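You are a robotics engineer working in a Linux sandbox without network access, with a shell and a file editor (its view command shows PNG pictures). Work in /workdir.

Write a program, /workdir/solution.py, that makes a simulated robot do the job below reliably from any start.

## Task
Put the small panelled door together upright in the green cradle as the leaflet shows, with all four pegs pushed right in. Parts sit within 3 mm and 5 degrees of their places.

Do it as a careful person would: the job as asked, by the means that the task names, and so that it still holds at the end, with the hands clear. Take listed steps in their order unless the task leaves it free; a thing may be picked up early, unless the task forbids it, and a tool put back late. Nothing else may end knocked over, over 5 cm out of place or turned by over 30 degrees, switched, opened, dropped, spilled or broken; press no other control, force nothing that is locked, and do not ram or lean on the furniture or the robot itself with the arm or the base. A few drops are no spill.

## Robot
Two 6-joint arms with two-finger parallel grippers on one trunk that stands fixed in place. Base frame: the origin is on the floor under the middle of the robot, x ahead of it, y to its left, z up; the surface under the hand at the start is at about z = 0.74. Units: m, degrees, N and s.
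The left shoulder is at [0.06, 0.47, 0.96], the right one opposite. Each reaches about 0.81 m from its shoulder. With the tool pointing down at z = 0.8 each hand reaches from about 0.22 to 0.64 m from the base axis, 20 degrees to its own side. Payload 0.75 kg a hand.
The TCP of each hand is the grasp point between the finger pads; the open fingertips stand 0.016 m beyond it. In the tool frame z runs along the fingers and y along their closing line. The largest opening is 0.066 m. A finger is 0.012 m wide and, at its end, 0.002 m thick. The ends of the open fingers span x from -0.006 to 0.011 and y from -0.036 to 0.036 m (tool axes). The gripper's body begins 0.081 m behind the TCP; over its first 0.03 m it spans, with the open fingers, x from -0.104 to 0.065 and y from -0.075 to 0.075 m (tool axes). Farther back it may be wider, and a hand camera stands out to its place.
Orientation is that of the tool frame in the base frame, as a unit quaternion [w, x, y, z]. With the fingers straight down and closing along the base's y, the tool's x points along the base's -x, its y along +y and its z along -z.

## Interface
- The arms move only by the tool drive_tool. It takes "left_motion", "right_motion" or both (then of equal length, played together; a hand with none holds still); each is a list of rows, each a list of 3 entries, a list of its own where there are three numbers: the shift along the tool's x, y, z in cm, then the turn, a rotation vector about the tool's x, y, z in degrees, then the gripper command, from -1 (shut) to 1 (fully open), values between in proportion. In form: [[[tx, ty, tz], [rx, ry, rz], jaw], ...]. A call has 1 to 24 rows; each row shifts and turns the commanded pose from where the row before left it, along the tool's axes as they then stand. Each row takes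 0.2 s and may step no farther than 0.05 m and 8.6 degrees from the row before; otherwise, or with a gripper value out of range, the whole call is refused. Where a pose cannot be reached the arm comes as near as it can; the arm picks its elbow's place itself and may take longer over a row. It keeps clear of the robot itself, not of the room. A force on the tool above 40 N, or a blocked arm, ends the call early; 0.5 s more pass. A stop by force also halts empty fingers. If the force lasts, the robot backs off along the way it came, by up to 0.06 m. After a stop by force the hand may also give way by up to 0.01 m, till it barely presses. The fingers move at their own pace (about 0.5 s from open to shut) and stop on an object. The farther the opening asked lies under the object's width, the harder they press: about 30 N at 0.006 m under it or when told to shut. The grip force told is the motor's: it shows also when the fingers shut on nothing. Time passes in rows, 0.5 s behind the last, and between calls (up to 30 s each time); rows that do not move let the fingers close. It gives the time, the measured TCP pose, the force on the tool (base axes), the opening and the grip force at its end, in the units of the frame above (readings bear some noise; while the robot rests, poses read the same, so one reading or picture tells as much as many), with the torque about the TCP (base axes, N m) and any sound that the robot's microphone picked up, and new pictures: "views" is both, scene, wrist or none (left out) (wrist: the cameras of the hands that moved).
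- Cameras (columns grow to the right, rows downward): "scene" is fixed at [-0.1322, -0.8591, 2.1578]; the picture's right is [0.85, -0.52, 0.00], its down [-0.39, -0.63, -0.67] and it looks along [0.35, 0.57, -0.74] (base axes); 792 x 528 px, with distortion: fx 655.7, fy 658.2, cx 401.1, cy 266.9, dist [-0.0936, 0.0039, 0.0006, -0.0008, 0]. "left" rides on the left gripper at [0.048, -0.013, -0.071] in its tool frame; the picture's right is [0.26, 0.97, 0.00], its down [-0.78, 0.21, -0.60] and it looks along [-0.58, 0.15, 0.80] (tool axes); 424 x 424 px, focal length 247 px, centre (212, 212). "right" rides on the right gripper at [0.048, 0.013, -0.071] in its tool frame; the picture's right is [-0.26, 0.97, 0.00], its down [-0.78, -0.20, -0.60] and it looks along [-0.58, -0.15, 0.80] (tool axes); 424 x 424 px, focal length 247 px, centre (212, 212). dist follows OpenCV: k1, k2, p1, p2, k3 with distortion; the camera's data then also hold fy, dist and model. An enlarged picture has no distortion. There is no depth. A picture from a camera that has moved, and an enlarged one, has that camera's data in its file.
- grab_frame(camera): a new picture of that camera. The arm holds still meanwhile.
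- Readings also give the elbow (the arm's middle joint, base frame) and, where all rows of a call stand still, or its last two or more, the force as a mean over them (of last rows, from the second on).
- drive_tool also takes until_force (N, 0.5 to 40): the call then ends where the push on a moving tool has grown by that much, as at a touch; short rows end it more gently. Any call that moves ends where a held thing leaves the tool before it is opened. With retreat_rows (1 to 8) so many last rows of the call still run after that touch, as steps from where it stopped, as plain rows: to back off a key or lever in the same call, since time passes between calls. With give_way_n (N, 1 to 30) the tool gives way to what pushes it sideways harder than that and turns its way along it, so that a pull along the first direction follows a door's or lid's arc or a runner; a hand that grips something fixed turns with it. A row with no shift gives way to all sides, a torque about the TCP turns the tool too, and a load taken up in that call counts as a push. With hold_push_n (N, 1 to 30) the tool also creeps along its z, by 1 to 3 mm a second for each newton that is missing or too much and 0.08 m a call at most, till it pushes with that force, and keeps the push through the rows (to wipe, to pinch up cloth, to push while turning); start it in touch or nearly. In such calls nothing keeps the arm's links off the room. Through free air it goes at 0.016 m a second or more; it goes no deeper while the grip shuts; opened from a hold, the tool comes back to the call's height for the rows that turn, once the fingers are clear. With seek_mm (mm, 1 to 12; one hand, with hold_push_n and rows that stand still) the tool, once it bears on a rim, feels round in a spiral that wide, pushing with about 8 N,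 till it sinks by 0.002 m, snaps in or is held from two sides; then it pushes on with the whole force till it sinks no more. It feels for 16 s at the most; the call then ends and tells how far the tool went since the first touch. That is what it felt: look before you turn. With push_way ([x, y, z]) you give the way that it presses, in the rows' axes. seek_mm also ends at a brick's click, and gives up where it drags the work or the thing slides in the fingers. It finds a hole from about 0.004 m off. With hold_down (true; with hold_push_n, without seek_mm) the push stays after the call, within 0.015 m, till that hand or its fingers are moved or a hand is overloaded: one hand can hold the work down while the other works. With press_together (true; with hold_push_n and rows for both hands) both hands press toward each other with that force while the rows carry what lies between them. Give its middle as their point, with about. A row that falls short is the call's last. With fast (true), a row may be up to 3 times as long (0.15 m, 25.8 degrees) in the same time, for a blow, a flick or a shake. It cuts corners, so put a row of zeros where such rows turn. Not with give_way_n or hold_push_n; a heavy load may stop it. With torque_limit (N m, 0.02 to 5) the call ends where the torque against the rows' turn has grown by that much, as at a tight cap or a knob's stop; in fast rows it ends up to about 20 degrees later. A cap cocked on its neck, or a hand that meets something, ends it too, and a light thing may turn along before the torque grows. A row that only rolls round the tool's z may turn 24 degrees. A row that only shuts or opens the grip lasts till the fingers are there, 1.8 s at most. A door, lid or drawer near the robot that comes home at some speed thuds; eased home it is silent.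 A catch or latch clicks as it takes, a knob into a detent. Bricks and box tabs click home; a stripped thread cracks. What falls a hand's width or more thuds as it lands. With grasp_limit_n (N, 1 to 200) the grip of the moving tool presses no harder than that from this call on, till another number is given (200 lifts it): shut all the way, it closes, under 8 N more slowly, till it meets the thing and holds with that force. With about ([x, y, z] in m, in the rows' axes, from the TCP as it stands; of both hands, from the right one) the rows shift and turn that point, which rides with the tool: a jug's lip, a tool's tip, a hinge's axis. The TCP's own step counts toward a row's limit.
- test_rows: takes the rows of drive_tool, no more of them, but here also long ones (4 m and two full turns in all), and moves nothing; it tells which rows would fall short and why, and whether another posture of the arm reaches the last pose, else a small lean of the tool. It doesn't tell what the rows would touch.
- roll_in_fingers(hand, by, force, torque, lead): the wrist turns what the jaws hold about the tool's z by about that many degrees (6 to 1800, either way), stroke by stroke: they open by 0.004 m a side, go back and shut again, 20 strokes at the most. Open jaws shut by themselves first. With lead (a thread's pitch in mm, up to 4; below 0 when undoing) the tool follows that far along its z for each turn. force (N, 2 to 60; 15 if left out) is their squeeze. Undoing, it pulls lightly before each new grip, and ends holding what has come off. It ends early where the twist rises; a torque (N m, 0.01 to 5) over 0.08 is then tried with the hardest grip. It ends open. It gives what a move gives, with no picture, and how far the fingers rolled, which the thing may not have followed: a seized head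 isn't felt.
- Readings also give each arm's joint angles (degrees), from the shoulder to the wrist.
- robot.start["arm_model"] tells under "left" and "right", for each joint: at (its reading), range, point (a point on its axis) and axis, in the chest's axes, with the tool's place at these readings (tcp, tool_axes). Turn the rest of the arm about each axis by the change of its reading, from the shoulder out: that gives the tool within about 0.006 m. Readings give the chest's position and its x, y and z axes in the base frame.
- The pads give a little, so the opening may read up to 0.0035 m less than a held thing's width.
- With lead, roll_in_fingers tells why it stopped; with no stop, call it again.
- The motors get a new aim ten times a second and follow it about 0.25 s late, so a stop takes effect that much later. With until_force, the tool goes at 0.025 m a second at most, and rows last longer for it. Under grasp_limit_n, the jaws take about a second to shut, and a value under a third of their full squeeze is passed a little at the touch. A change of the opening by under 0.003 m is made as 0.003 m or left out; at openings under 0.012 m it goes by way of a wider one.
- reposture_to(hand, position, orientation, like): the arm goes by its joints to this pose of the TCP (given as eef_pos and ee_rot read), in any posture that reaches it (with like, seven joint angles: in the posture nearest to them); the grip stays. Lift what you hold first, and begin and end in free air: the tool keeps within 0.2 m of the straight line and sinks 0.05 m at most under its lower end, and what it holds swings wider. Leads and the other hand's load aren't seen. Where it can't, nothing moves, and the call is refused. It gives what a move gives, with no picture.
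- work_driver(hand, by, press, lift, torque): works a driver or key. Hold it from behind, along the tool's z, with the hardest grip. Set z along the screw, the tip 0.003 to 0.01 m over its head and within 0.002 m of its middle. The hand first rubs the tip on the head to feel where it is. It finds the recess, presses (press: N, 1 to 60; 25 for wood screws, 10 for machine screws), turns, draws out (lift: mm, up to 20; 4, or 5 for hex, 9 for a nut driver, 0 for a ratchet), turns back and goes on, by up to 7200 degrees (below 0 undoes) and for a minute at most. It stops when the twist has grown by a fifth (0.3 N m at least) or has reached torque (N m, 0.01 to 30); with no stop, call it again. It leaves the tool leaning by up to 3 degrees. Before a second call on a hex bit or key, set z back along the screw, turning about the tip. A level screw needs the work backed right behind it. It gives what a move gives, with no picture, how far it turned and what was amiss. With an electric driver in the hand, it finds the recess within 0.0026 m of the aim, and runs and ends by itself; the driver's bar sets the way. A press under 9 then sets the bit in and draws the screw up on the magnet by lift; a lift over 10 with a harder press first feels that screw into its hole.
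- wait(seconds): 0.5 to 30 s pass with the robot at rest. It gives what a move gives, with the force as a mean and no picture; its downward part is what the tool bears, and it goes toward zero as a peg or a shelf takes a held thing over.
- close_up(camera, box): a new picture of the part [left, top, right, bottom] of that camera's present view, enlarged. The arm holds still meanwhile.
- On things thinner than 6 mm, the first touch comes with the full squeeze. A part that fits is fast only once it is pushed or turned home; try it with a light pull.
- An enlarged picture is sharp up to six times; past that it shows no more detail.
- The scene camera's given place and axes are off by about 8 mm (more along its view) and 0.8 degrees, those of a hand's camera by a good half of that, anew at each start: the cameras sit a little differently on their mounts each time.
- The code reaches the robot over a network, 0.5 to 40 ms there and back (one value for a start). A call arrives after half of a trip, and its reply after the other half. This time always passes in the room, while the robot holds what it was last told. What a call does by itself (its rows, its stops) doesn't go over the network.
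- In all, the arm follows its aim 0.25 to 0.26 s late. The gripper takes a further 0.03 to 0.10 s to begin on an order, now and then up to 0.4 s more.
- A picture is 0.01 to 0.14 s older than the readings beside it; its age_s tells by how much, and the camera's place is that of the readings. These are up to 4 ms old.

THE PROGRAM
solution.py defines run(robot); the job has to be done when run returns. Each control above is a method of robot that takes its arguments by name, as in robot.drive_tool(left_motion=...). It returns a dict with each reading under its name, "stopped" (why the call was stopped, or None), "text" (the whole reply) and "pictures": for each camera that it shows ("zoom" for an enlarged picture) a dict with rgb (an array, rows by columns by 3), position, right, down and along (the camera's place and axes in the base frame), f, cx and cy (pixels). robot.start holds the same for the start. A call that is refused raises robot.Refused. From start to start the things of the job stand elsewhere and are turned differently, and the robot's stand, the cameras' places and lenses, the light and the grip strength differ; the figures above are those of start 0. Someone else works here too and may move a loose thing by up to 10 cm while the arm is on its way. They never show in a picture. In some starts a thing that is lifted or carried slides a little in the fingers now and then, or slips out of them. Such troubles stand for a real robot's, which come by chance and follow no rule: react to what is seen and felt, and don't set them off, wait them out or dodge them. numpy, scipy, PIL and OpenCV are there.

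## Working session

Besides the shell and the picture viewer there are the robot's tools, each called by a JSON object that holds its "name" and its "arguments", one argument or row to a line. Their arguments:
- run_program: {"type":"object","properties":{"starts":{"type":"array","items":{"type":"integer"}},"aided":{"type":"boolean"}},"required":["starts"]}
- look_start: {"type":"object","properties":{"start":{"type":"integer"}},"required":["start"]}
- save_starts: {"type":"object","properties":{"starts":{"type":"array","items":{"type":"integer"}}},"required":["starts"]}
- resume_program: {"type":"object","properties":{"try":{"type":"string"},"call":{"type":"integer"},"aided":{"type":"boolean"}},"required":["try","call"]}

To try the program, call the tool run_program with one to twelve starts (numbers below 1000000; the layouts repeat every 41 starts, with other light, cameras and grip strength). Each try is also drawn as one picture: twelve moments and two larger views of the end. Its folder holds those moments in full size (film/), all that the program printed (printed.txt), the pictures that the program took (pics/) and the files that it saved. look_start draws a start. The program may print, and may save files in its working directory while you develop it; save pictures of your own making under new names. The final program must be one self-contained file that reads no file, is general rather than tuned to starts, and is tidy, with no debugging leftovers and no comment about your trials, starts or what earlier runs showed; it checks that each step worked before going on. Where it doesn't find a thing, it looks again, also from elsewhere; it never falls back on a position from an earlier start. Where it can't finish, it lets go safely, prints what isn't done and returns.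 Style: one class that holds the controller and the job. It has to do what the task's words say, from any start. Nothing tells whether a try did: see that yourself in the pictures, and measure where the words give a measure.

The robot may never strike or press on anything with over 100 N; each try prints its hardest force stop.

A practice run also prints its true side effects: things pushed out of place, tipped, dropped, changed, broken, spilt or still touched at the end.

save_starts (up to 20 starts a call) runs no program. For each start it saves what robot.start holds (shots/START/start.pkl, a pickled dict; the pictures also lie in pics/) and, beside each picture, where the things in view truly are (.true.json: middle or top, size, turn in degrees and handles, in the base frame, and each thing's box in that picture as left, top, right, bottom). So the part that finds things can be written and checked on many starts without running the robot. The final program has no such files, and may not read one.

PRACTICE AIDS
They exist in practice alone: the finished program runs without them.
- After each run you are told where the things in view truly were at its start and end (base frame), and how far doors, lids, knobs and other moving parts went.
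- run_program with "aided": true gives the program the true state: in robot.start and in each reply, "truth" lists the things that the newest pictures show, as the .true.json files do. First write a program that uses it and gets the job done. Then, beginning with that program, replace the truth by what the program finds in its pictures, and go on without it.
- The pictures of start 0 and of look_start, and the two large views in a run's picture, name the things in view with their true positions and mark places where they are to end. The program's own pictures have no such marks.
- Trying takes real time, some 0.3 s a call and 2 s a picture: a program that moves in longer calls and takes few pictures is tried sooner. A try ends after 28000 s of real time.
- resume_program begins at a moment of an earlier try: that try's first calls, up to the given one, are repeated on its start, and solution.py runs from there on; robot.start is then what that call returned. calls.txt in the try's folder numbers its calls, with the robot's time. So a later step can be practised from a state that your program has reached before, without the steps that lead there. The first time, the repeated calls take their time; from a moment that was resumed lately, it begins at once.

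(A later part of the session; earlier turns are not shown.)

```bash
cd /workdir/dev; cat src/c_vis.py src/d_ctl.py
```

```text
# ---------------------------------------------------------------- pictures

def view_of(picture):
    """A picture without distortion, its logarithm, and the camera's reported pose in the base frame."""
    rgb, f = picture['rgb'], picture['f']
    centre = np.array([picture['cx'], picture['cy']]) - 0.5
    if picture.get('dist') is not None:
        given, wanted = (np.array([[f, 0, centre[0]], [0, fy, centre[1]], [0, 0, 1]]) for fy in (picture['fy'], f))
        rgb = cv2.undistort(rgb, given, np.array(picture['dist'], float), None, wanted)
    axes = Rotation.from_matrix(np.array([picture['right'], picture['down'], picture['along']]).T).as_matrix()
    return Bag(rgb=rgb, image=cv2.GaussianBlur(np.log(rgb.astype(np.float32) + 20), (0, 0), 0.7), f=f, centre=centre,
               size=np.array(rgb.shape[1::-1]), reported=pose_of(axes, np.array(picture['position']) * 1000), maps={})


def project(view, points):
    """The pixels of points given in the camera's frame."""
    return view.centre + view.f * points[..., :2] / np.maximum(points[..., 2:], 1e-3)


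def image_normals(points, directions):
    along = unit(directions[..., :2] * points[..., 2:] - points[..., :2] * directions[..., 2:])
    return np.stack([-along[..., 1], along[..., 0]], -1)


def outline(view, shape, pose, step):
    """Points every step pixels along a shape's edges, for its pose in the camera's frame.

    Gives them with their directions in the shape's own frame, and the number of each one's edge.
    """
    edges, eye = [shape.edges], inv(pose)[:3, 3]
    for low, high, radius in shape.rods:
        side = radius * unit(np.array([-eye[1], eye[0], 0]))
        edges.append([[sign * side + [0, 0, z] for z in (low, high)] for sign in (1, -1)])
    edges = np.concatenate(edges)
    seen = apply(pose, edges)
    first, last = np.zeros(len(edges)), np.ones(len(edges))
    for border in ([view.f, 0, view.centre[0] - 3], [-view.f, 0, view.size[0] - 4 - view.centre[0]],
                   [0, view.f, view.centre[1] - 3], [0, -view.f, view.size[1] - 4 - view.centre[1]]):
        a, b = (seen @ border).T
        cross = a / np.where(a == b, 1e-9, a - b)
        first = np.where(a < 0, np.maximum(first, np.where(b < 0, 2, cross)), first)
        last = np.where((b < 0) & (a >= 0), np.minimum(last, cross), last)
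    start, end = (seen[:, 0] + t[:, None] * (seen[:, 1] - seen[:, 0]) for t in (first, last))
    length = norm(project(view, start) - project(view, end)) * (last > first)
    counts = (length / step + np.arange(len(edges)) * 0.618 % 0.9).astype(int)
    number = np.repeat(np.arange(len(edges)), counts)
    share = (np.arange(len(number)) - (np.cumsum(counts) - counts)[number] + 0.5) / counts[number]
    share = share * start[number, 2] / (share * start[number, 2] + (1 - share) * end[number, 2])
    directions = edges[number, 1] - edges[number, 0]
    share = first[number] + share * (last - first)[number]
    return edges[number, 0] + share[:, None] * directions, unit(directions), number


def find_edges(view, pixels, normals, radii):
    """How far along its normal the likeliest edge lies from each pixel, and whether there is one."""
    reach = int(np.ceil(radii.max()))
    steps = np.arange(-reach - 2, reach + 3)
    line = pixels[:, None] + steps[:, None] * normals[:, None]
    colour = 0
    for aside in range(-2, 3):
        spots = (line + aside * normals[:, None, ::-1] * [1, -1]).astype(np.float32)
        colour = colour + cv2.remap(view.image, spots[..., 0], spots[..., 1], cv2.INTER_LINEAR,
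                                    borderMode=cv2.BORDER_REPLICATE)
    slope = norm(colour[:, 2:] - colour[:, :-2]) / 10
    before, here, after, steps = slope[:, :-2], slope[:, 1:-1], slope[:, 2:], steps[2:-2]
    peaks = (here >= before) & (here > after) & (here > 0.02) & (abs(steps) <= radii[:, None] + 0.5)
    merit = peaks * np.sqrt(np.minimum(here, 0.3)) * np.exp(-0.5 * (steps / (0.6 * radii[:, None])) ** 2)
    best = (np.arange(len(merit)), merit.argmax(1))
    between = 0.5 * (before[best] - after[best]) / np.minimum(before[best] - 2 * here[best] + after[best], -1e-9)
    return steps[best[1]] + between, merit[best] > 0


def edge_maps(view, blur):
    """For eight directions, how much more of an edge there is near each pixel than is usual around it."""
    if blur not in view.maps:
        dx, dy = (cv2.Sobel(view.image, cv2.CV_32F, *order) / 8 for order in ((1, 0), (0, 1)))
        slopes = [norm(dx * np.cos(a) + dy * np.sin(a)).astype(np.float32) for a in np.arange(8) * np.pi / 8]
        maps = []
        for k, slope in enumerate(slopes):
            edge = np.clip(slope - slopes[k - 4] - 0.005, 0, 0.06) / 0.06
            edge = cv2.GaussianBlur(cv2.dilate(edge, np.ones((2 * int(blur / 2) + 1,) * 2)), (0, 0), blur * 0.7)
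            maps.append(np.pad(edge - 0.5 * cv2.blur(edge, (31, 31)), 1))
        view.maps[blur] = np.array(maps)
    return view.maps[blur]


def match(view, points, directions, poses, blur):
    """How well edge points fit the picture for each of many poses in the camera's frame."""
    maps, scores = edge_maps(view, blur), []
    points, directions = points.astype(np.float32), directions.astype(np.float32)
    for some in np.array_split(poses.astype(np.float32), 1 + len(poses) * len(points) // 300000):
        axes = some[:, :3, :3].transpose(0, 2, 1)
        seen, ahead = points @ axes + some[:, None, :3, 3], directions @ axes
        along = ahead[..., :2] * seen[..., 2:] - seen[..., :2] * ahead[..., 2:]
        way = np.rint(np.arctan2(along[..., 0], -along[..., 1]) * 8 / np.pi).astype(int) % 8
        pixels = np.clip(project(view, seen) + 1.5, 0, view.size + 1).astype(int)
        scores.append(maps[way, pixels[..., 1], pixels[..., 0]].mean(1))
    return np.concatenate(scores)


def hunt(view, points, directions, place, spread, random, count=3000):
    """The twist, of about the covariance spread, at which place(twists) makes the edge points fit best."""
    keep = random.permutation(len(points))[:250]
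    points, directions, root = points[keep], directions[keep], np.linalg.cholesky(spread)
    draws = random.normal(size=(count, 6)) * random.uniform(0.3, 1.5, (count, 1))
    moved = project(view, apply(place(draws[:100] @ root.T), points)) - project(view, apply(place(np.zeros(6)), points))
    pixels = np.median(norm(moved)) + 0.5
    for blur in [b for b in (8, 4) if b < pixels / 2.5] + [2, 1]:
        scores = match(view, points, directions, place(draws @ root.T), blur) - 0.001 * norm(draws) ** 2
        best = draws[np.argsort(-scores)[:40]]
        scatter = random.normal(size=(40, count // 60, 6)) * min(0.5, 0.8 * blur / pixels)
        draws = np.concatenate([best, (best[:, None] + scatter).reshape(-1, 6)])
    return best[0] @ root.T


# ---------------------------------------------------------------- the robot

TABLE_HEIGHT = 740.0
POINTING_DOWN = turn(Y, 180)
ROBOT_STAND = box(-400, 160, -700, 700, 0, 850)
MODEL_DOUBT = np.concatenate([six(25, 1.2), np.full(6, 3.0), six(3, 0.25)])
JOINT_SETS = np.array(list(itertools.product((0, 1), repeat=6))[1:])

# What each joint's aim must lie beyond its place, in degrees: a constant, a share of the gravity
# torque, and the same two for the friction against its way of moving. These are learnt as it moves.
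SLACK = np.array([[0, 0, 0.22, 0], [0, -0.07, 0.15, 0.09], [0, 0, 0.35, 0.05],
                  [0, 1.0, 0.2, 0], [0, 0, 0.2, 0], [0, 0, 0.4, 0]])
SLACK_DOUBT = np.array([[0.2, 0.01, 0.08, 0.01], [0.3, 0.08, 0.15, 0.03], [0.3, 0.1, 0.12, 0.04],
                        [0.2, 0.5, 0.08, 0.1], [0.2, 0.4, 0.08, 0.1], [0.2, 0.5, 0.1, 0.1]])


class DoorBuilder:
    """Sees the kit, drives the two arms and does the job."""

    def __init__(self, robot):
        self.robot = robot
        self.random = np.random.default_rng(0)
        self.base = np.eye(4)
        self.parts = [Bag(kind=kind, shape=SHAPES[kind], pose=shift(x, y), arm=None, lost=False, fitted=False, support=None)
                      for kind, x, y in [('board', 0, 0)] + KIT_PLACES]
        doubts = [six(1e-3, 1e-4) if part.kind == 'board' else
                  six((1.5, 1.5, 0.05), (0.03, 0.03, 0.6)) if 'rail' in part.kind else
                  six((0.4, 0.4, 0.05), (0.02, 0.02, 0.15)) if part.kind == 'cradle' else
                  six((0.4, 0.4, 0.1), 0.5) for part in self.parts]
        self.spread = np.diag(np.concatenate(doubts) ** 2)
        for number, part in enumerate(self.parts):
            part.slots = slice(6 * number, 6 * number + 6)
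        self.arms = []
        for name, side in (('left', 1), ('right', -1)):
            shoulder = np.add(robot.start['chest position'], robot.start['arm_model'][name]['point'][1]) * 1000
            self.arms.append(Bag(
                name=name, side=side, signs=np.array([-side, 1, 1, -side, 1, -side]), shoulder=shift(*shoulder),
                mount=camera_mount(side), model=np.zeros(18), spread=np.diag(MODEL_DOUBT ** 2), sightings=[],
                slack=SLACK.copy(), slack_spread=np.eye(4) * SLACK_DOUBT[:, None] ** 2,
                jaw=FULL_OPENING, part=None, grip=None, in_step=False))
        self.read(robot.start)
        for arm in self.arms:
            arm.aim = arm.q

    # ------------------------------------------------------------ where the arms are

    def read(self, reply):
        """Takes in the readings; the finer tool pose sharpens the rounded joint angles."""
        for arm in self.arms:
            q = np.array(reply[arm.name + '_joint angles'])[[0, 1, 3, 4, 5, 6]] * arm.signs
            rotation = Rotation.from_quat(np.roll(reply[arm.name + '_ee_rot'], -1)).as_matrix()
            told = inv(arm.shoulder) @ pose_of(rotation, np.array(reply[arm.name + '_eef_pos']) * 1000)
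            weights = 1 / six(0.04, 0.035)
            system = np.vstack([jacobian(q) * weights[:, None], np.eye(6) / 0.03])
            misfit = np.concatenate([self.error(forward(q), told) * weights, np.zeros(6)])
            arm.q = q + np.linalg.lstsq(system, misfit, rcond=None)[0]
            arm.opening = reply[arm.name + '_grip_width'] * 1000
            if arm.part:
                arm.part.pose = self.tool(arm) @ arm.grip
        return reply

    @staticmethod
    def error(pose, goal, point=np.zeros(3)):
        """The shift of a point and the turn, in the common axes, that lead from a pose to a goal."""
        return np.concatenate([apply(goal, point) - apply(pose, point), twist_of(goal @ inv(pose))[3:]])

    def other(self, arm):
        return self.arms[arm is self.arms[0]]

    def root(self, arm, model=None):
        return self.base @ arm.shoulder @ motion((arm.model if model is None else model)[:6])

    def tool(self, arm, q=None, model=None):
        """The true tool pose, by the arm's learnt base pose and joint offsets."""
        model = arm.model if model is None else model
        return self.root(arm, model) @ forward((arm.q if q is None else q) + model[6:12])

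    def lens(self, arm, model=None):
        return arm.mount @ motion((arm.model if model is None else model)[12:])

    def joints(self, arm, tool):
        return inverse(inv(self.root(arm)) @ tool) - arm.model[6:12]

    def headroom(self, arm, tool):
        """The least distance of any joint from its limit at a tool pose; below 0 it is out of reach."""
        q = self.joints(arm, tool)
        room = np.minimum(q - JOINT_LOW, JOINT_HIGH - q)
        room[..., 2] = np.minimum(room[..., 2], room[..., 2] + arm.model[8])
        return room.min(-1)

    def calibrate(self, arm):
        """Fits the arm's base pose, joint offsets and camera mount to all its sightings of the board."""
        q, seen, weights = (np.array(column) for column in zip(*arm.sightings))

        def misfit(model):
            cameras = self.tool(arm, q, model) @ self.lens(arm, model)
            return (weights @ twist_of(inv(seen) @ cameras)[..., None])[..., 0]

        trust = np.ones(len(q))
        for _ in range(4):
            now = misfit(arm.model)
            slopes = np.stack([misfit(arm.model + step) - now for step in np.diag(MODEL_DOUBT * 1e-4)], -1) * 1e4
            system = (slopes * trust[:, None, None]).reshape(-1, 18)
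            spread = np.linalg.inv(system.T @ system + np.eye(18))
            change = -spread @ (system.T @ (now * trust[:, None]).ravel() + arm.model / MODEL_DOUBT)
            arm.model = arm.model + change * MODEL_DOUBT
            trust = 1 / np.sqrt(1 + (misfit(arm.model) ** 2).sum(1) / 20)
        arm.spread = spread * np.outer(MODEL_DOUBT, MODEL_DOUBT)

    # ------------------------------------------------------------ driving

    def slack_terms(self, arm, q, way):
        torque = gravity(q, WEIGHTS[arm.part.kind] if arm.part else 0)
        return np.stack(np.broadcast_arrays(1, torque, way, way * abs(torque)), -1)

    def aim_for(self, arm, q, way):
        """The aim under which joints that move in the given ways (-1, 0 or 1) come to rest at q."""
        return q + (self.slack_terms(arm, q, way) * arm.slack).sum(-1)

    def learn_slack(self, arm, start, aim, way, noise):
        """Updates the slack of the joints that were pulled along by an aim."""
        moved = (arm.q - start) * way > 0.015
        terms = self.slack_terms(arm, arm.q, way)
        surprise = aim - self.aim_for(arm, arm.q, way) + np.where(moved, 0, 0.015 * way)
        for joint in np.flatnonzero(way):
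            spread = arm.slack_spread[joint] + np.diag([0.01, 0, 0.008, 0]) ** 2
            gain = spread @ terms[joint] / (terms[joint] @ spread @ terms[joint] + noise ** 2)
            arm.slack[joint] += gain * np.clip(surprise[joint], -0.6, 0.6)
            arm.slack_spread[joint] = spread - np.outer(gain, terms[joint] @ spread)

    def send(self, arm, aims, **options):
        """Plays joint aims as rows; tells whether they all ran."""
        chain = [arm.aim]
        for aim in aims:
            step = twist_of(inv(forward(chain[-1])) @ forward(aim))
            count = int(max(norm(step[:3]) / 44, np.degrees(norm(step[3:])) / 7.8)) + 1
            chain.extend(np.linspace(chain[-1], aim, count + 1)[1:])
        poses = forward(np.array(chain))
        rows = [[(step[:3] / 10).tolist(), np.degrees(step[3:]).tolist(), float(2 * arm.jaw / FULL_OPENING - 1)]
                for step in twist_of(inv(poses[:-1]) @ poses[1:])]
        arm.aim = chain[-1]
        for first in range(0, len(rows), 24):
            reply = self.read(self.robot.drive_tool(**{arm.name + '_motion': rows[first:first + 24]}, **options))
            if reply['stopped'] or 'short' in reply['text']:
                arm.aim, arm.in_step = arm.q, False
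                return False
        return True

    def follow(self, arm, path, pace, touching=False):
        """Leads the arm through joint angles at pace mm a row and leaves it resting without strain."""
        start, points = arm.q, [arm.q]
        for goal in path:
            step = twist_of(inv(forward(points[-1])) @ forward(goal))
            length = max(norm(step[:3]), 230 * norm(step[3:]), 0.4 * abs((goal - points[-1]) * JOINT_LEVER).max())
            points.extend(np.linspace(points[-1], goal, int(length / pace) + 2)[1:])
        if pace > 6:
            points[-1:] = [points[-2] + share * (points[-1] - points[-2]) for share in (0.65, 0.9, 1)]
        points = np.array(points)
        steps = np.diff(points, axis=0)
        ways = np.sign(steps) * (abs(steps) > 0.002)
        aims = self.aim_for(arm, points, np.vstack([ways[:1], ways]))
        done = self.send(arm, [*aims, aims[-1], aims[-1], self.aim_for(arm, points[-1], 0)])
        travel = norm((arm.q - start) * JOINT_LEVER)
        arm.slack_spread[:, 0, 0] += min(0.08, travel / 1500) ** 2
        if arm.part:
            self.loosen(arm.part, six(min(0.3, 0.04 + travel / 300), min(0.08, 0.01 + travel / 1000)), self.tool(arm))
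        if done and not touching:
            self.learn_slack(arm, points[-2] if len(steps) < 3 else start, aims[-1],
                             ways[-1] * ((points[-1] - start) * ways[-1] > 0), 0.015 + 0.02 * min(pace, travel, 8))
        return done

    def line(self, arm, start, goal, point=np.zeros(3)):
        """Joint angles that take a point of the hand straight from one tool pose to another."""
        step = self.error(start, goal, point)
        shares = np.linspace(0, 1, int(norm(step[:3]) / 12 + norm(step[3:]) * 15) + 2)[1:, None]
        about = apply(start, point)
        return self.joints(arm, shift(*about) @ motion(shares * step) @ shift(*-about) @ start)

    def glide(self, arm, goal, pace=5.0, point=np.zeros(3), touching=False):
        return self.follow(arm, self.line(arm, self.tool(arm), goal, point), pace, touching)

    def settle(self, arm, goal, tolerance, point=np.zeros(3), rounds=7, touching=False):
        """Nudges the fewest and finest joints until a point of the hand is within tolerance of a goal."""
        for remaining in range(rounds, -1, -1):
            error = self.error(self.tool(arm), goal, point) / tolerance
            if abs(error).max() < 1 or not remaining:
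                return abs(error).max() < 1
            slopes = np.kron(np.eye(2), self.root(arm)[:3, :3]) @ jacobian(arm.q + arm.model[6:12], point)
            slopes = slopes / tolerance[:, None] * JOINT_SETS[:, None]
            squares = slopes.transpose(0, 2, 1) @ slopes
            nudges = np.linalg.solve(squares + 0.1 * np.eye(6), (error @ slopes)[..., None])
            left = ((error - (slopes @ nudges)[..., 0]) ** 2).sum(1) + 0.02 ** 2 * np.trace(squares, axis1=1, axis2=2)
            if not self.follow(arm, [arm.q + nudges[left.argmin(), :, 0]], 1.5, touching):
                return False

    def set_jaw(self, arm, opening, **options):
        arm.jaw = float(np.clip(opening, 0, FULL_OPENING))
        self.send(arm, [arm.aim] * 4, **options)

    def get_in_step(self, arm, q):
        """Goes to joint angles by naming the pose outright, after which the robot's aim is known."""
        pose = arm.shoulder @ forward(q)
        self.read(self.robot.reposture_to(
            hand=arm.name, position=(pose[:3, 3] / 1000).tolist(), like=np.insert(q * arm.signs, 2, 0).tolist(),
            orientation=np.roll(Rotation.from_matrix(pose[:3, :3]).as_quat(), 1).tolist()))
        arm.aim, arm.in_step = q, True

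    # ------------------------------------------------------------ finding a way

    def body(self, arm, q=None, opening=None, loaded=True):
        """The blocks of the hand, the arm's links and the part it holds, for any stack of joint angles."""
        frames = self.root(arm) @ links((arm.q if q is None else q) + arm.model[6:12])
        hand = hand_blocks(arm.side, arm.opening if opening is None else opening)
        blocks = [apply(frames[..., 5, :, :], hand),
                  apply(frames[..., 2, :, :], [box(-36, 36, -42, 42, -40, FOREARM + 25)]),
                  apply(frames[..., 1, :, :], [box(-70, 40, -45, 45, 0, UPPER_ARM)])]
        if arm.part and loaded:
            blocks.append(apply(frames[..., 5, :, :] @ arm.grip, arm.part.shape.hull))
        return np.concatenate(blocks, -3)

    def things(self, without=()):
        """The blocks of the room and of all parts that no hand holds."""
        blocks = [apply(part.pose, part.shape.hull) for part in self.parts
                  if not part.arm and not part.lost and not any(part is item for item in without)]
        return np.concatenate([ROOM, apply(self.base, [ROBOT_STAND]), *blocks])

    def route(self, arm, goal, margin):
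        """Joint angles that lead to a goal clear of everything, or None."""
        fixed = np.concatenate([self.things(), self.body(self.other(arm))])
        ends = np.array([arm.q, goal])
        at_ends = clearance(self.body(arm, ends), fixed, margin)

        def free(q):
            from_ends = norm((q[:, None] - ends) * JOINT_LEVER)
            needed = np.minimum(margin, (at_ends + 0.15 * from_ends).min(1)) - 1.5
            return clearance(self.body(arm, q), fixed, margin) >= needed

        def passable(a, b):
            return free(np.linspace(a, b, int(norm((a - b) * JOINT_LEVER) / 14) + 3)[1:-1]).all()

        if passable(*ends):
            return [goal]
        for count in (150, 500):
            share = np.clip(self.random.uniform(-0.5, 1.5, (count, 1)), 0, 1)
            offsets = self.random.uniform((-1, -0.6, -0.1), (0.2, 0.6, 1), (count, 3)) * self.random.uniform(30, 220, (count, 1))
            tools = shift(*offsets.T) @ self.tool(arm, arm.q + share * (goal - arm.q))
            nodes = np.clip(self.joints(arm, tools), JOINT_LOW + [0, 0, 5, 0, 0, 0], JOINT_HIGH)
            nodes = np.vstack([ends, nodes[free(nodes)][:count // 3]])
            lengths = norm((nodes[:, None] - nodes) * JOINT_LEVER) + 20
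            waiting, before, checks = [(0, 0, 0, -1)], {}, 0
            while waiting and checks < 2 * count:
                _, length, node, parent = heapq.heappop(waiting)
                if node in before:
                    continue
                checks += 1
                if parent < 0 or passable(nodes[parent], nodes[node]):
                    before[node] = parent
                    if node == 1:
                        way = [1]
                        while before[way[0]]:
                            way.insert(0, before[way[0]])
                        return nodes[way]
                    for onward in set(range(len(nodes))) - set(before):
                        so_far = length + lengths[node, onward]
                        heapq.heappush(waiting, (so_far + 2 * lengths[onward, 1], so_far, onward, node))
        return None

    def move(self, arm, goal):
        """Takes the arm through free air to joint angles; tells whether it got there."""
        margin = 22 if len(arm.sightings) > 2 else 55
        if not arm.in_step:
            self.get_in_step(arm, self.aim_for(arm, arm.q, 0))
        path = self.route(arm, goal, margin)
        if path is None:
            path = self.route(arm, goal, margin / 2)
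        return path is not None and all(self.follow(arm, [q], 20 if arm.part else 30) for q in path)

    def rest_joints(self, arm):
        return inverse(shift(230, 20 * arm.side, 160) @ POINTING_DOWN)

    def park(self, arm):
        return abs(arm.q - self.rest_joints(arm)).max() < 3 or self.move(arm, self.rest_joints(arm))
```

```bash
cd /workdir/dev; cat src/e_see.py src/f_start.py tail.py
```

```text
    # ------------------------------------------------------------ seeing

    def loosen(self, part, doubt, about):
        """Adds doubt to a part's pose, as a twist of the frame about."""
        carry = adjoint(inv(part.pose) @ about)
        self.spread[part.slots, part.slots] += carry @ np.diag(doubt ** 2) @ carry.T

    def place_part(self, part, pose, doubt=None):
        """Sets a part's pose; with a doubt, all that was known of it before is forgotten."""
        part.pose = pose
        if part.arm:
            part.arm.grip = inv(self.tool(part.arm)) @ pose
        if doubt is not None:
            self.spread[part.slots, :] = self.spread[:, part.slots] = 0
            self.spread[part.slots, part.slots] = np.diag(doubt ** 2)

    def marks(self, view, camera, poses, wanted=None, step=6):
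        """The edge points that a camera should see on the parts, each in its part's own frame."""
        present = [k for k, part in enumerate(self.parts) if not part.lost]
        columns = []
        for k in present if wanted is None else wanted:
            points, directions, edge = outline(view, self.parts[k].shape, inv(camera) @ poses[k], step)
            columns.append((points, directions, np.full(len(edge), k), edge + 1000 * k, apply(poses[k], points)))
        points, directions, owner, edge, places = (np.concatenate(column) for column in zip(*columns))
        solids = np.concatenate([apply(poses[k], self.parts[k].shape.blocks) for k in present])
        seen = ~hidden(camera[:3, 3], places, solids)
        for arm in self.arms:
            blocks = self.body(arm, loaded=False)
            blocks = blocks[:4] if norm(self.tool(arm)[:3, 3] - camera[:3, 3]) < 125 and arm.name == view.name else blocks
            seen[seen] = ~hidden(camera[:3, 3], places[seen], blocks, 1.0)
        _, edge, counts = np.unique(edge[seen], return_inverse=True, return_counts=True)
        doubt = np.array([part.shape.doubt for part in self.parts])[owner[seen]]
        return Bag(points=points[seen], directions=directions[seen], owner=owner[seen], peers=counts[edge], doubt=doubt)

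    def measure(self, view, camera, first, poses, marks, radius):
        """How far each mark lies from an edge of the picture, and how that changes with every pose."""
        to_view = inv(camera) @ poses[marks.owner]
        points = np.einsum('nij,nj->ni', to_view[:, :3, :3], marks.points) + to_view[:, :3, 3]
        normals = image_normals(points, np.einsum('nij,nj->ni', to_view[:, :3, :3], marks.directions))
        scale = view.f / points[:, 2]
        radii = np.clip(radius * scale, 1.5 + radius / 2, 14)
        offsets, found = find_edges(view, project(view, points), normals, radii)
        push = np.column_stack([normals, -(normals * points[:, :2]).sum(1) / points[:, 2]]) * scale[:, None]
        own = np.einsum('ni,nij->nj', push, to_view[:, :3, :3])
        slopes = np.zeros((len(points), len(poses) + 1, 6))
        slopes[np.arange(len(points)), marks.owner] = np.column_stack([own, np.cross(marks.points, own)])
        to_first = inv(first) @ camera
        push = push @ to_first[:3, :3].T
        slopes[:, -1] = -np.column_stack([push, np.cross(apply(to_first, points), push)])
        shared = 0.15 ** 2 + (marks.doubt * scale) ** 2
        return (slopes.reshape(len(points), -1), offsets, found / (0.35 ** 2 + marks.peers * shared),
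                np.sqrt((0.25 * radii) ** 2 + 3 * shared), marks.owner)

    def fit(self, views, reported, camera, doubt):
        """Fits the camera and all parts to pictures taken from one place. Nothing is stored yet.

        The camera is expected at camera, with the covariance doubt, when it reports its pose as reported.
        """
        before = np.array([part.pose for part in self.parts] + [camera])
        spread = np.pad(self.spread, (0, 6))
        spread[-6:, -6:] = doubt
        prior, change = np.linalg.inv(spread), np.zeros((len(before), 6))
        turns = [inv(reported) @ view.reported for view in views]
        if np.sqrt(np.trace(doubt[3:, 3:])) * views[0].f > 3:
            marks = self.marks(views[0], camera @ turns[0], before[:-1])
            if len(marks.owner) > 20:
                poses = before[marks.owner]
                points = np.einsum('nij,nj->ni', poses[:, :3, :3], marks.points) + poses[:, :3, 3]
                change[-1] = hunt(views[0], points, np.einsum('nij,nj->ni', poses[:, :3, :3], marks.directions),
                                  lambda twists: inv(camera @ motion(twists) @ turns[0]), doubt, self.random, 5000)
        for k, part in enumerate(self.parts):
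            if not part.lost and np.trace(self.spread[part.slots, part.slots][:3, :3]) > 5:
                eye = camera @ motion(change[-1]) @ turns[0]
                marks = self.marks(views[0], eye, before[:-1], [k], 3)
                if len(marks.owner) > 20:
                    change[k] = hunt(views[0], marks.points, marks.directions,
                                     lambda twists: inv(eye) @ part.pose @ motion(twists),
                                     self.spread[part.slots, part.slots], self.random)
        for stage, radius in enumerate((3, 2, 1.3, 0.9, 0.6, 0.4)):
            poses = before @ motion(change)
            if stage in (0, 2):
                marks = [self.marks(view, poses[-1] @ turned_by, poses[:-1]) for view, turned_by in zip(views, turns)]
            columns = [self.measure(view, poses[-1] @ turned_by, poses[-1], poses[:-1], some, radius)
                       for view, turned_by, some in zip(views, turns, marks) if len(some.owner)]
            if not columns:
                return Bag(quality=0)
            slopes, offsets, weights, widths, owner = (np.concatenate(column) for column in zip(*columns))
            step = np.zeros(change.size)
            for _ in range(4):
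                trust = weights / (1 + ((offsets - slopes @ step) / widths) ** 2) ** 2
                knowledge = slopes.T @ (slopes * trust[:, None]) + prior
                step = np.linalg.solve(knowledge, slopes.T @ (trust * offsets) - prior @ change.ravel())
            change += step.reshape(-1, 6)
        good = (weights > 0) & (abs(offsets - slopes @ step) < 1.4 * widths)
        counts = np.bincount(owner, minlength=len(self.parts))
        return Bag(poses=before @ motion(change), spread=np.linalg.inv(knowledge), quality=good.sum() / (len(good) + 10),
                   support=np.bincount(owner, good, len(self.parts)) / np.maximum(counts, 1), counts=counts)

    def adopt(self, result):
        self.spread = result.spread[:-6, :-6].copy()
        for part, pose, support, count in zip(self.parts, result.poses, result.support, result.counts):
            self.place_part(part, pose)
            part.support = support if count >= 10 else None

    def picture(self, name, window=None):
        if window is None:
            view = view_of(self.robot.grab_frame(camera=name)['pictures'][name])
        else:
            view = view_of(self.robot.close_up(camera=name, box=window)['pictures']['zoom'])
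        view.name = name
        return view

    def look(self, arm, spots=(), field=70, wide=True):
        """Takes a picture and close-ups, field mm across, of spots, and updates all that they show."""
        views = [self.picture(arm.name)] if wide else []
        camera = self.tool(arm) @ self.lens(arm)
        for spot in apply(inv(camera), np.reshape(spots, (-1, 3))):
            half = int(np.clip(field / 2 * WRIST_FOCUS / spot[2], 36, 150))
            u, v = np.clip(WRIST_SIZE / 2 + WRIST_FOCUS * spot[:2] / spot[2], half, WRIST_SIZE - half).astype(int).tolist()
            views.append(self.picture(arm.name, [u - half, v - half, u + half, v + half]))
        slopes = np.array([twist_of(inv(camera) @ self.tool(arm, model=model) @ self.lens(arm, model))
                           for model in arm.model + np.diag(MODEL_DOUBT * 1e-4)]).T / (MODEL_DOUBT * 1e-4)
        doubt = slopes @ arm.spread @ slopes.T + np.diag(six(0.5, 0.1) ** 2)
        result = self.fit(views, arm.shoulder @ forward(arm.q) @ arm.mount, camera, doubt)
        if result.quality < 0.5:
            return False
        self.adopt(result)
        if wide:
            spread = result.spread[-6:, -6:] + np.diag(six(0.2, 0.04) ** 2)
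            arm.sightings.append((arm.q, result.poses[-1], np.linalg.inv(np.linalg.cholesky(spread))))
            self.calibrate(arm)
        return True

    def viewpoint(self, arm, spots, heading, dip, distance=190, roll=None, keep_clear=(), stiff=1.0):
        """Joint angles from which the hand's camera sees spots, as nearly along a direction as it can."""
        spots, count = np.reshape(spots, (-1, 3)), 2500
        scatter = self.random.normal(size=(3, count)) * self.random.uniform(0.2, 1.6, count)
        headings, dips = heading + 25 * scatter[0], np.clip(dip + 20 * scatter[1], -10, 89)
        distances, rolls = distance * np.exp(0.4 * abs(scatter[2]) - 0.1), self.random.uniform(-180, 180, count)
        cameras = (shift(*spots.mean(0)) @ turn(Z, headings) @ turn(Y, 90 + dips) @ turn(Z, rolls + 90)
                   @ shift(z=-distances) @ turn(X, -self.random.uniform(12, 30, count)))
        tools = cameras @ inv(self.lens(arm))
        q = self.joints(arm, tools)
        costs = ((stiff * (headings - heading) * np.cos(np.radians(dip)) / 12) ** 2 + ((dips - dip) / 15) ** 2
                 + (distances / 110) ** 2 / (distance / 190) ** 2 + norm((q - arm.q) * JOINT_LEVER) / 500
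                 + (0 if roll is None else ((rolls - roll) / 15) ** 2))
        reachable = np.flatnonzero(self.headroom(arm, tools) > 2)
        order = reachable[np.argsort(costs[reachable])]
        others = np.concatenate([self.things(), self.body(self.other(arm))])
        fixed, margin = np.concatenate([others, *keep_clear]), 22 if len(arm.sightings) > 2 else 55
        for some in np.array_split(order, len(order) // 40 + 1):
            for k in some[clearance(self.body(arm, q[some]), fixed, margin) >= margin]:
                eye = cameras[k, :3, 3]
                targets = spots + 28 * unit(eye - spots)
                if not hidden(eye, targets, np.concatenate([others, self.body(arm, q[k])[:4]]), 3).any():
                    return q[k]
        return None

    def find_board(self, view):
        """Seeks the green cradle in a picture and checks the whole kit around it; tells whether it is there."""
        hue, saturation, value = cv2.split(cv2.cvtColor(cv2.blur(view.rgb, (3, 3)), cv2.COLOR_RGB2HSV))
        green = (hue > 30) & (hue < 95) & (saturation > 35) & (value > 15)
        count, labels, stats, _ = cv2.connectedComponentsWithStats(green.astype(np.uint8))
        for label in 1 + np.argsort(-stats[1:, cv2.CC_STAT_AREA])[:4]:
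            rays = np.column_stack([(np.argwhere(labels == label)[:, ::-1] - view.centre) / view.f,
                                    np.ones(stats[label, cv2.CC_STAT_AREA])]) @ view.reported[:3, :3].T
            eye = view.reported[:3, 3]
            spots = (eye + rays * (TABLE_HEIGHT + 65 - eye[2]) / rays[:, 2:])[:, :2]
            centre, sides, angle = cv2.minAreaRect(spots.astype(np.float32))
            if not 150 < max(sides) < 450:
                continue
            yaw = (angle + (90 if sides[0] > sides[1] else 0) + 90) % 180 - 90
            guess = shift(*centre, TABLE_HEIGHT + 19) @ turn(Z, yaw)
            self.base = inv(guess)
            camera = self.base @ view.reported
            carry = adjoint(inv(camera))
            doubt = carry @ np.diag(six((12, 20, 15), (0.8, 0.8, 4)) ** 2) @ carry.T
            result = self.fit([view], view.reported, camera, doubt)
            if result.quality > 0.6:
                found = view.reported @ inv(result.poses[-1])
                sight = found[:3, 3] - eye
                place = eye + sight * (TABLE_HEIGHT + 19 - eye[2]) / sight[2]
                self.base = inv(shift(*place) @ turn(Z, np.degrees(twist_of(found)[5])))
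                self.scene = result.poses[-1]
                return True
        return False

    # ------------------------------------------------------------ getting to know the place

    def clear_the_view(self):
        """Lifts both hands and takes them to their own sides."""
        for arm in self.arms:
            tool = self.tool(arm)
            self.glide(arm, shift(min(0, 300 - tool[X, 3]), 0, max(0, 1120 - tool[Z, 3])) @ tool, 25)
            self.get_in_step(arm, self.rest_joints(arm))

    def locate_kit(self):
        if self.find_board(self.picture('scene')):
            return True
        for arm, heading, dip in itertools.product(self.arms, (-45, -15, -75), (45, 60)):
            camera = arm.shoulder @ shift(200, -80 * arm.side, 260) @ turn(Z, heading * arm.side) @ turn(Y, 105 + dip)
            self.get_in_step(arm, inverse(inv(arm.shoulder) @ camera @ turn(Z, 90) @ inv(arm.mount)))
            found = self.find_board(self.picture(arm.name))
            self.get_in_step(arm, self.rest_joints(arm))
            if found:
                return True
        return False

    def survey(self, arm):
        """Looks at the kit from all round until the arm's own errors are known."""
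        tour = [((-50, 90, 20), -30, 60, 0, 330), ((-30, 150, 50), 0, 40, -30, 300), ((-20, 220, 40), 15, 60, 70, 280),
                ((-50, 60, 20), -40, 75, -90, 240), ((-40, 20, 40), -80, 55, 170, 240), ((0, 60, 60), -80, 25, 20, 220),
                ((-20, 60, 50), -20, 20, 0, 220)]
        for number, ((x, y, z), heading, dip, roll, distance) in enumerate(tour * 2):
            if number >= len(tour) and len(arm.sightings) >= len(tour) - 1:
                break
            q = self.viewpoint(arm, (x, y * arm.side, z), heading * arm.side, dip, distance, roll * arm.side)
            if q is not None and self.move(arm, q):
                self.look(arm)
        return self.park(arm) and len(arm.sightings) >= 5



# ================= development harness =================
import pickle, time, os, sys
from PIL import Image
np.set_printoptions(precision=2, suppress=True, linewidth=220)
DEG = np.array([1, 1, 1, 57.296, 57.296, 57.296])


class Spy:
    def __init__(s, robot):
        s.robot = robot; s.start = robot.start; s.Refused = robot.Refused; s.n = 0; s.last = robot.start; s.truth = robot.start.get('truth'); s.log = []
    def __getattr__(s, name):
        f = getattr(s.robot, name)
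        def call(**kw):
            r = f(**kw); s.n += 1; s.last = r
            if r.get('truth'): s.truth = r['truth']
            if r.get('stopped') or 'short' in r['text']: print('  !!', s.n, name, r.get('stopped'), [l for l in r['text'].split('\n') if not l.startswith(('left_', 'right_', 'chest', 't:'))])
            return r
        return call


def overlay(d, view, camera, scale=2):
    im = cv2.resize(view.rgb, None, fx=scale, fy=scale, interpolation=cv2.INTER_CUBIC)
    poses = np.array([p.pose for p in d.parts]); m = DoorBuilder.marks(d, view, camera, poses, None, 5)
    if len(m.owner):
        T = inv(camera) @ poses[m.owner]
        uv = (project(view, np.einsum('nij,nj->ni', T[:, :3, :3], m.points) + T[:, :3, 3]) + .5) * scale - .5
        for u in uv: cv2.circle(im, tuple((u * 16).round().astype(int).tolist()), 12, (0, 255, 255), -1, cv2.LINE_AA, 4)
    if view.name != 'scene' and (camera[:3, 1][2] > 0): im = im[::-1, ::-1]
    return im


class Dev(DoorBuilder):
    verbose = 1
    keep = False
    def __init__(s, robot):
        super().__init__(Spy(robot)); s.t0 = time.time(); s.moves = []; s.nlook = 0
    def say(s, *a): print(f'[{s.robot.n} t={s.robot.last.get("t", 0):.0f} r={time.time() - s.t0:.0f}]', *a, flush=True)
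    def state(s): return {k: v for k, v in s.__dict__.items() if k not in ('robot', 't0', 'moves', 'last_fit')}
    def checkpoint(s, name):
        pickle.dump((s.robot.n, s.state()), open(f'ck_{name}.pk', 'wb')); pickle.dump(s.moves, open('moves.pk', 'wb')); s.say('CHECKPOINT', name)
    def restore(s, path):
        s.robot.n, st = pickle.load(open(path, 'rb')); s.__dict__.update(st)
        for p in s.parts: p.shape = SHAPES[p.kind]
        s.read(s.robot.start)
    def learn_slack(s, arm, start, aim, way, noise):
        s.moves.append((arm.name, start.copy(), aim.copy(), arm.q.copy(), way.copy(), noise, WEIGHTS[arm.part.kind] if arm.part else 0, s.aim_for(arm, arm.q, way)))
        super().learn_slack(arm, start, aim, way, noise)
    def fit(s, views, reported, camera, doubt):
        t = time.time()
        if s.keep:
            for v in views: v.maps = {}
            pickle.dump((s.state(), [Bag(**{k: x for k, x in v.__dict__.items() if k != 'image'}) for v in views], reported, camera, doubt), open(f'fit{s.robot.n:04d}.pk', 'wb'))
        r = super().fit(views, reported, camera, doubt); s.last_fit = (views, reported, r, camera, time.time() - t); return r
    def look(s, arm, *a, **k):
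        ok = super().look(arm, *a, **k); views, reported, r, camera, dt = s.last_fit
        if r.quality:
            cam = r.poses[-1]
            if s.verbose: s.say('look', arm.name, ok, f'q={r.quality:.2f} dt={dt:.1f} cam', twist_of(inv(camera) @ cam) * DEG, 'weak', {f'{p.kind}{i}': round(float(p.support), 2) for i, p in enumerate(s.parts) if p.support is not None and p.support < 0.55})
            Image.fromarray(np.hstack([overlay(s, v, cam @ inv(reported) @ v.reported) for v in views])).save(f'L{s.robot.n:04d}.jpg', quality=88)
        else: s.say('look blind')
        return ok
    def truth(s, part=None):
        """compares centres of parts with the truth, relative to the board"""
        T = s.robot.truth or []
        for t in T:
            if 'kit board' in t['name']: s.origin = np.array(t['centre']) * 1000 + [50, 0, 0]; s.origin[2] = 759
        out = []
        for p in ([part] if part else s.parts[1:]):
            c = apply(p.pose, (p.shape.hull.reshape(-1, 3).min(0) + p.shape.hull.reshape(-1, 3).max(0)) / 2)
            cand = [t for t in T if p.kind in t['name'] and 'board' not in t['name']]
            if not cand or not hasattr(s, 'origin'): continue
            t = min(cand, key=lambda t: norm(np.array(t['centre']) * 1000 - s.origin - c)); tc = np.array(t['centre']) * 1000 - s.origin
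            out.append(f"{p.kind} true {tc} yaw {t['yaw']} tilt {t['tilt']} est-true {c - tc} rot {(twist_of(p.pose) * DEG)[3:]}")
        return '\n      '.join(out)
```

View /workdir/start0/pics/000_scene.png

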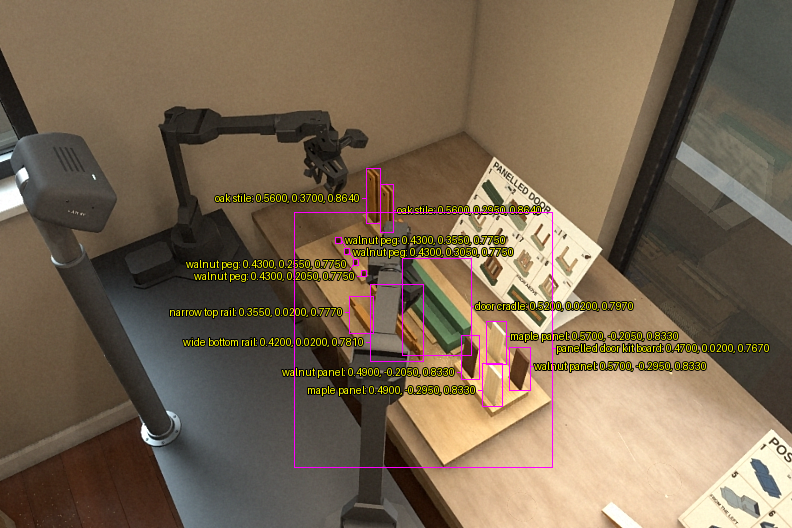

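```bash
cd /workdir; cat dev/x1.py; echo ------; cat dev/x2.py; echo; ls runs/010_start0 runs/010_start0/film | head -100; cat runs/010_start0/printed.txt | head -60; ls pics
```

```text
def run(robot):
    d = Dev(robot); d.keep = True
    d.clear_the_view(); d.say('cleared', [a.q - a.aim for a in d.arms])
    d.say(d.locate_kit(), twist_of(inv(d.base)) * DEG)
    print(d.robot.last.keys(), d.robot.last['text'])
    for arm in d.arms:
        d.say(d.survey(arm), arm.model * np.r_[DEG, np.ones(6), DEG], '\n  sd', np.sqrt(np.diag(arm.spread)) * np.r_[DEG, np.ones(6), DEG], '\n', arm.slack.T)
    d.say(d.truth())
    d.checkpoint('survey')
    arm = d.arms[0]; rng = np.random.default_rng(3)
    home = shift(-20, 20, 150) @ turn(X, -45) @ turn(Z, 90) @ POINTING_DOWN
    d.say(d.joints(arm, home), d.move(arm, d.joints(arm, home)), d.error(d.tool(arm), home) * DEG)
    f = d.follow
    def ff(*a, **k):
        q0 = arm.q.copy(); r = f(*a, **k); print('     want', (a[1][-1] - q0) * JOINT_LEVER, 'got', (arm.q - q0) * JOINT_LEVER, 'err', d.error(d.tool(arm), goal) * DEG); return r
    d.follow = ff
    for i in range(10):
        goal = shift(*rng.normal(size=3) * (3 if i % 2 == 0 else 0.6)) @ home if i % 2 == 0 else shift(*rng.normal(size=3) * 0.6) @ goal
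        d.say('settle', d.settle(arm, goal, six((0.15, 0.2, 0.5), 0.15)))
        if i % 2:
            for s in (1, -1): d.follow(arm, [arm.q + [0, 0.35 * s, 0, 0, 0, 0]], 1.5)
    d.read(robot.wait(seconds=10)); d.say('after wait', d.error(d.tool(arm), goal) * DEG)
    for dz in (-30, 30, -30, 30):
        goal = shift(z=dz) @ d.tool(arm); d.glide(arm, goal, 3)
    d.checkpoint('end')
------

def run(robot):
    d = Dev(robot); d.restore('/workdir/runs/010_start0/ck_survey.pk')
    arm = d.arms[0]; np.set_printoptions(precision=3)
    home = shift(-20, 20, 150) @ turn(X, -45) @ turn(Z, 90) @ POINTING_DOWN
    d.move(arm, d.joints(arm, home)); c = arm.aim.copy(); L = []
    def go(tag, aims):
        d.send(arm, aims); r = d.robot.last
        tau = np.degrees(jacobian(arm.q)).T @ np.r_[np.array(r.get('left_mean force', r['left_force'])) / 1000, r['left_ft_torque']]
        L.append((tag, arm.aim - c, arm.q - c, tau, r['t']))
    e = np.eye(6)
    for name, j, lever in (('q1', 1, 11), ('q5', 5, 4)):
        for v in (0.02, 0.05, 0.1, 0.2, 0.4, 0.8):
            n = 6; Q = [arm.q]
            for i in range(10):
                go((name, v), list(np.linspace(arm.aim, arm.aim + e[j] * v * n / lever * (-1) ** i, n + 1)[1:])); Q.append(arm.q)
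            print(name, v, np.diff(Q, axis=0).std(0), np.diff([l[3] for l in L[-10:]], axis=0).std(0))
    w = np.array([0.4, 0.5, 0.7, 1, 1, 1])
    for k, v in enumerate((0.004, 0.012, 0.04)):
        s = (-1) ** k
        go('edge', list(np.linspace(arm.aim, arm.aim + s * np.array([.8, 2, 1.2, .7, .7, 1]), 20)[1:])); Q = [arm.q - arm.aim]
        for i in range(20):
            go(('sweep', v), list(np.linspace(arm.aim, arm.aim + s * w * v * 10, 11)[1:])); Q.append(arm.q - arm.aim)
        print('sweep', v, np.diff(Q[8:], axis=0).std(0), np.std(Q[8:], axis=0))
    pickle.dump(L, open('L.pk', 'wb')); d.say('end')

runs/010_start0:
L0007.jpg
L0009.jpg
L0011.jpg
L0013.jpg
L0015.jpg
L0019.jpg
L0021.jpg
L0023.jpg
L0025.jpg
L0027.jpg
L0030.jpg
L0032.jpg
L0034.jpg
L0036.jpg
L0038.jpg
L0042.jpg
L0044.jpg
calls.txt
ck_end.pk
ck_survey.pk
film
film.png
fit0005.pk
fit0007.pk
fit0009.pk
fit0011.pk
fit0013.pk
fit0015.pk
fit0019.pk
fit0021.pk
fit0023.pk
fit0025.pk
fit0027.pk
fit0030.pk
fit0032.pk
fit0034.pk
fit0036.pk
fit0038.pk
fit0042.pk
fit0044.pk
moves.pk
pics
printed.txt
solution.py

runs/010_start0/film:
00_0s.png
01_16s.png
02_40s.png
03_59s.png
04_89s.png
05_113s.png
06_129s.png
07_155s.png
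08_183s.png
09_217s.png
10_255s.png
11_288s.png
[4 t=10 r=5] cleared [array([-0.19,  0.61,  0.31, -0.03, -0.05, -0.07]), array([ 0.48,  0.97, -0.01, -0.18,  0.22,  0.51])]
[5 t=0 r=8] True [505.78  46.85 759.     0.     0.     0.38]
dict_keys(['stopped', 'text', 'taken', 'truth', 'pictures']) taken
[7 t=0 r=14] look left True q=0.73 dt=1.4 cam [ 18.18 -18.46 -19.07  -0.97   2.58   0.9 ] weak {'stile5': 0.41, 'muntin6': 0.24, 'peg12': 0.44, 'peg13': 0.46, 'peg14': 0.55}
[9 t=0 r=18] look left True q=0.66 dt=0.2 cam [ 0.36 -0.54  0.05  0.27 -0.04 -0.06] weak {'stile5': 0.31, 'muntin6': 0.27, 'peg11': 0.23, 'peg12': 0.46, 'peg13': 0.38, 'peg14': 0.33}
[11 t=0 r=22] look left True q=0.89 dt=0.2 cam [ 0.46 -1.5   0.8  -0.4   0.01  0.09] weak {}
[13 t=0 r=26] look left False q=0.29 dt=0.2 cam [ 1.12 -0.37 -0.09 -0.1  -0.15  0.02] weak {}
[15 t=0 r=29] look left False q=0.45 dt=0.1 cam [ 0.2   1.54 -0.97  0.45 -0.1   0.  ] weak {}
[19 t=0 r=37] look left False q=0.32 dt=0.1 cam [ 1.66  0.29 -0.11  0.14 -0.55  0.23] weak {}
[21 t=0 r=40] look left False q=0.29 dt=0.1 cam [-1.03  1.26  0.34  0.48  0.12 -0.18] weak {}
[23 t=0 r=43] look left True q=0.90 dt=0.1 cam [ 0.05  0.03  0.07  0.06  0.11 -0.01] weak {'peg12': 0.54, 'peg13': 0.5}
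[25 t=0 r=46] look left True q=0.58 dt=0.1 cam [ 0.69 -0.49 -0.19  0.06 -0.04  0.05] weak {'stile4': 0.19, 'stile5': 0.3, 'muntin6': 0.26, 'peg11': 0.3, 'peg12': 0.29, 'peg13': 0.07, 'peg14': 0.07}
[27 t=0 r=48] look left True q=0.92 dt=0.1 cam [ 0.83 -0.52 -0.02 -0.03  0.12  0.02] weak {'peg13': 0.53}
[28 t=68 r=50] True [-14.17  22.84   0.48   0.69  -0.74  -0.09  -0.56  -0.61   0.91   1.93   0.16  -2.51   2.58  -2.37   0.59  -0.14   0.19   0.1 ] 
  sd [1.58 1.78 1.45 0.4  0.4  1.11 1.13 0.57 0.3  0.21 0.12 0.3  0.54 0.47 1.04 0.07 0.16 0.2 ] 
 [[ 0.18 -0.29 -0.2  -0.04 -0.2   0.01]
 [ 0.   -0.15 -0.05  0.21 -0.11  0.01]
 [ 0.19  0.08  0.3   0.16  0.12  0.25]
 [ 0.    0.08  0.04 -0.02 -0.01 -0.  ]]
[30 t=0 r=56] look right True q=0.85 dt=1.6 cam [13.36  2.11  3.72  2.78  2.59 -4.4 ] weak {'panel7': 0.45}
[32 t=0 r=60] look right True q=0.79 dt=0.6 cam [-0.67 -2.55  0.25 -0.64 -2.07 -0.75] weak {'panel10': 0.38}
[34 t=0 r=64] look right True q=0.88 dt=0.1 cam [-0.97  0.74 -0.29 -0.08 -0.09 -0.06] weak {'panel9': 0.55}
[36 t=0 r=67] look right True q=0.90 dt=0.1 cam [ 1.57  0.06 -0.6   0.37  0.02 -0.06] weak {}
[38 t=0 r=70] look right True q=0.95 dt=0.2 cam [-0.82  0.06  0.55 -0.06 -0.1  -0.09] weak {'panel8': 0.4}
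[42 t=0 r=76] look right True q=0.85 dt=0.2 cam [ 0.22  0.3   0.42  0.08 -0.05 -0.08] weak {'stile4': 0.54}
[44 t=0 r=79] look right True q=0.94 dt=0.2 cam [-0.3   0.03 -0.14  0.04  0.02 -0.03] weak {}
[47 t=116 r=84] True [-1.97 21.49  0.36  0.2  -0.5  -0.   -0.02  0.6  -0.16  1.23  2.73 -5.53 -2.31  0.59  1.16  0.01 -0.36 -0.3 ] 
  sd [0.55 0.79 0.72 0.12 0.12 1.11 1.12 0.21 0.13 0.05 0.04 0.26 0.27 0.3  0.35 0.04 0.15 0.2 ] 
 [[ 0.2  -0.28 -0.27 -0.04 -0.1   0.4 ]
 [ 0.   -0.14 -0.05 -0.48 -0.7  -0.01]
 [ 0.28  0.15  0.25  0.11  0.11  0.37]
 [ 0.    0.09  0.02  0.01 -0.02  0.  ]]
[47 t=116 r=84] 
[47 t=116 r=84] CHECKPOINT survey
[48 t=122 r=86] [-32.2   41.28  68.07 -50.71  53.2  -96.62] True [-2.85 -1.55  1.03 -0.09  0.27 -0.4 ]
     want [ -5.8   18.86 -28.78   3.66   5.21  -4.88] got [ -3.6   15.21 -27.8    5.01   6.54  -5.42] err [-0.12 -2.61 -1.86 -0.22 -0.01 -0.04]
     want [-2.12  4.45 -2.2  -1.24 -0.99  0.39] got [-3.16  7.61 -5.19 -0.64 -0.55  0.37] err [-0.03  1.05  1.06 -0.1   0.07  0.21]
     want [ 1.14 -2.69  2.21 -0.47  0.   -0.09] got [ 0.23 -0.24  1.59 -0.82 -1.14 -0.42] err [-0.41  0.99  1.55  0.02 -0.11 -0.19]
     want [ 0.89 -2.94  1.59  0.    0.64  0.57] got [ 1.01 -3.91  2.6  -1.22 -1.15  1.94] err [-1.08  0.48 -0.93  0.34  0.51 -0.03]
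     want [ 0.    1.15 -1.27  1.2   1.98 -1.36] got [ 0.4   0.2  -0.17  0.97  2.39 -0.98] err [ 0.5  -0.52 -0.12  0.03 -0.06  0.15]
     want [ 0.    1.44 -1.54 -0.16  0.   -0.2 ] got [ 0.01 -0.02  0.11 -0.45 -0.34 -0.22] err [ 0.31 -0.29 -0.32  0.13 -0.13 -0.01]
     want [ 0.    1.14 -0.95  0.    0.    0.22] got [ 0.06  1.71 -0.15 -0.09 -0.24  0.03] err [ 0.1  -0.31  1.15  0.09 -0.2  -0.06]
[55 t=135 r=92] settle False
     want [-1.18 -1.39  0.    0.78 -0.45 -0.2 ] got [-0.34 -0.87 -0.01  0.08 -0.68  0.72] err [-0.64 -0.25  0.14  0.15  0.19  0.07]
     want [-0.83 -0.52  0.    0.7   0.23 -0.92] got [-0.39 -0.19 -0.73  0.52 -0.16 -0.24] err [-0.89  0.01 -0.38  0.11  0.31  0.05]
     want [ 0.    0.34  0.   -0.14  0.97 -0.53] got [ 0.24  3.02  0.73  0.1   0.15 -0.72] err [-0.48 -0.62  3.19 -0.12 -0.21 -0.15]
     want [-0.63 -3.31  0.    0.    0.28  0.09] got [-1.88 -3.59 -0.21  0.59 -0.11 -0.1 ] err [ 0.37  0.69 -0.15 -0.04  0.15  0.02]
     want [ 1.19  0.35  0.   -0.44  0.45  0.1 ] got [ 2.65 -0.16  0.62  0.2   0.58 -0.19] err [-0.75 -1.5   0.31 -0.14 -0.03 -0.16]
     want [-1.44  0.66 -0.88 -0.56  0.    0.23] got [-1.82  1.06 -1.79 -1.15 -0.1   0.42] err [-0.09  0.8  -0.63  0.16  0.06  0.02]
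     want [ 0.   -0.55  0.73  1.15  0.   -0.5 ] got [ 0.05 -0.21  1.08  1.28 -1.36 -0.65] err [-1.03  0.01  0.49 -0.09  0.18 -0.31]
[62 t=147 r=98] settle False
     want [0.   3.85 0.   0.   0.   0.  ] got [ 0.04  2.58  0.4   1.26  0.35 -0.03] err [-0.62 -0.95  3.97 -0.51  0.04 -0.17]
     want [ 0.   -3.85  0.    0.    0.    0.  ] got [ 0.04 -5.73  0.92 -0.08 -0.01  0.45] err [-0.58 -0.87 -0.89 -0.27  0.5  -0.04]
     want [  0.   -27.23  45.38  -8.85  -7.03   7.18] got [  0.3  -26.32  45.61  -9.18  -8.87   7.53] err [-1.31 -0.57  0.82  0.07  0.23 -0.29]
     want [-0.74  0.   -1.63  0.59  1.83 -0.54] got [-2.56  0.21 -1.23  2.11  1.34 -1.67] err [ 0.86  0.41  1.24 -0.32 -0.1  -0.11]
     want [ 1.79 -0.46  0.   -1.64  0.27  1.21] got [ 1.17 -0.69 -0.06 -2.86  0.87  2.18] err [ 1.02  0.97 -0.78  0.25  0.06  0.31]
     want [ 0.    0.    0.    1.99 -0.92 -1.41] got [ 0.18  0.26 -0.35  1.9  -1.57 -1.58] err [-0.78  0.17 -0.05 -0.05  0.15 -0.26]
     want [0.   0.   0.   0.   0.93 0.19] got [-0.05 -0.48  2.4  -0.46  1.    0.77] err [ 1.18 -0.37  1.26 -0.14 -0.08  0.09]
     want [ 0.    0.43 -2.55  0.65  0.   -0.69] got [ 0.11  1.63 -3.87  1.36  1.56 -1.19] err [ 0.72 -0.16  0.56 -0.28 -0.23  0.14]
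     want [ 0.   -1.29  1.64 -0.98 -1.68  0.66] got [ 0.2  -1.54  1.17 -1.66 -1.68  1.  ] err [-0.28  0.4  -0.93  0.1   0.12 -0.03]
```

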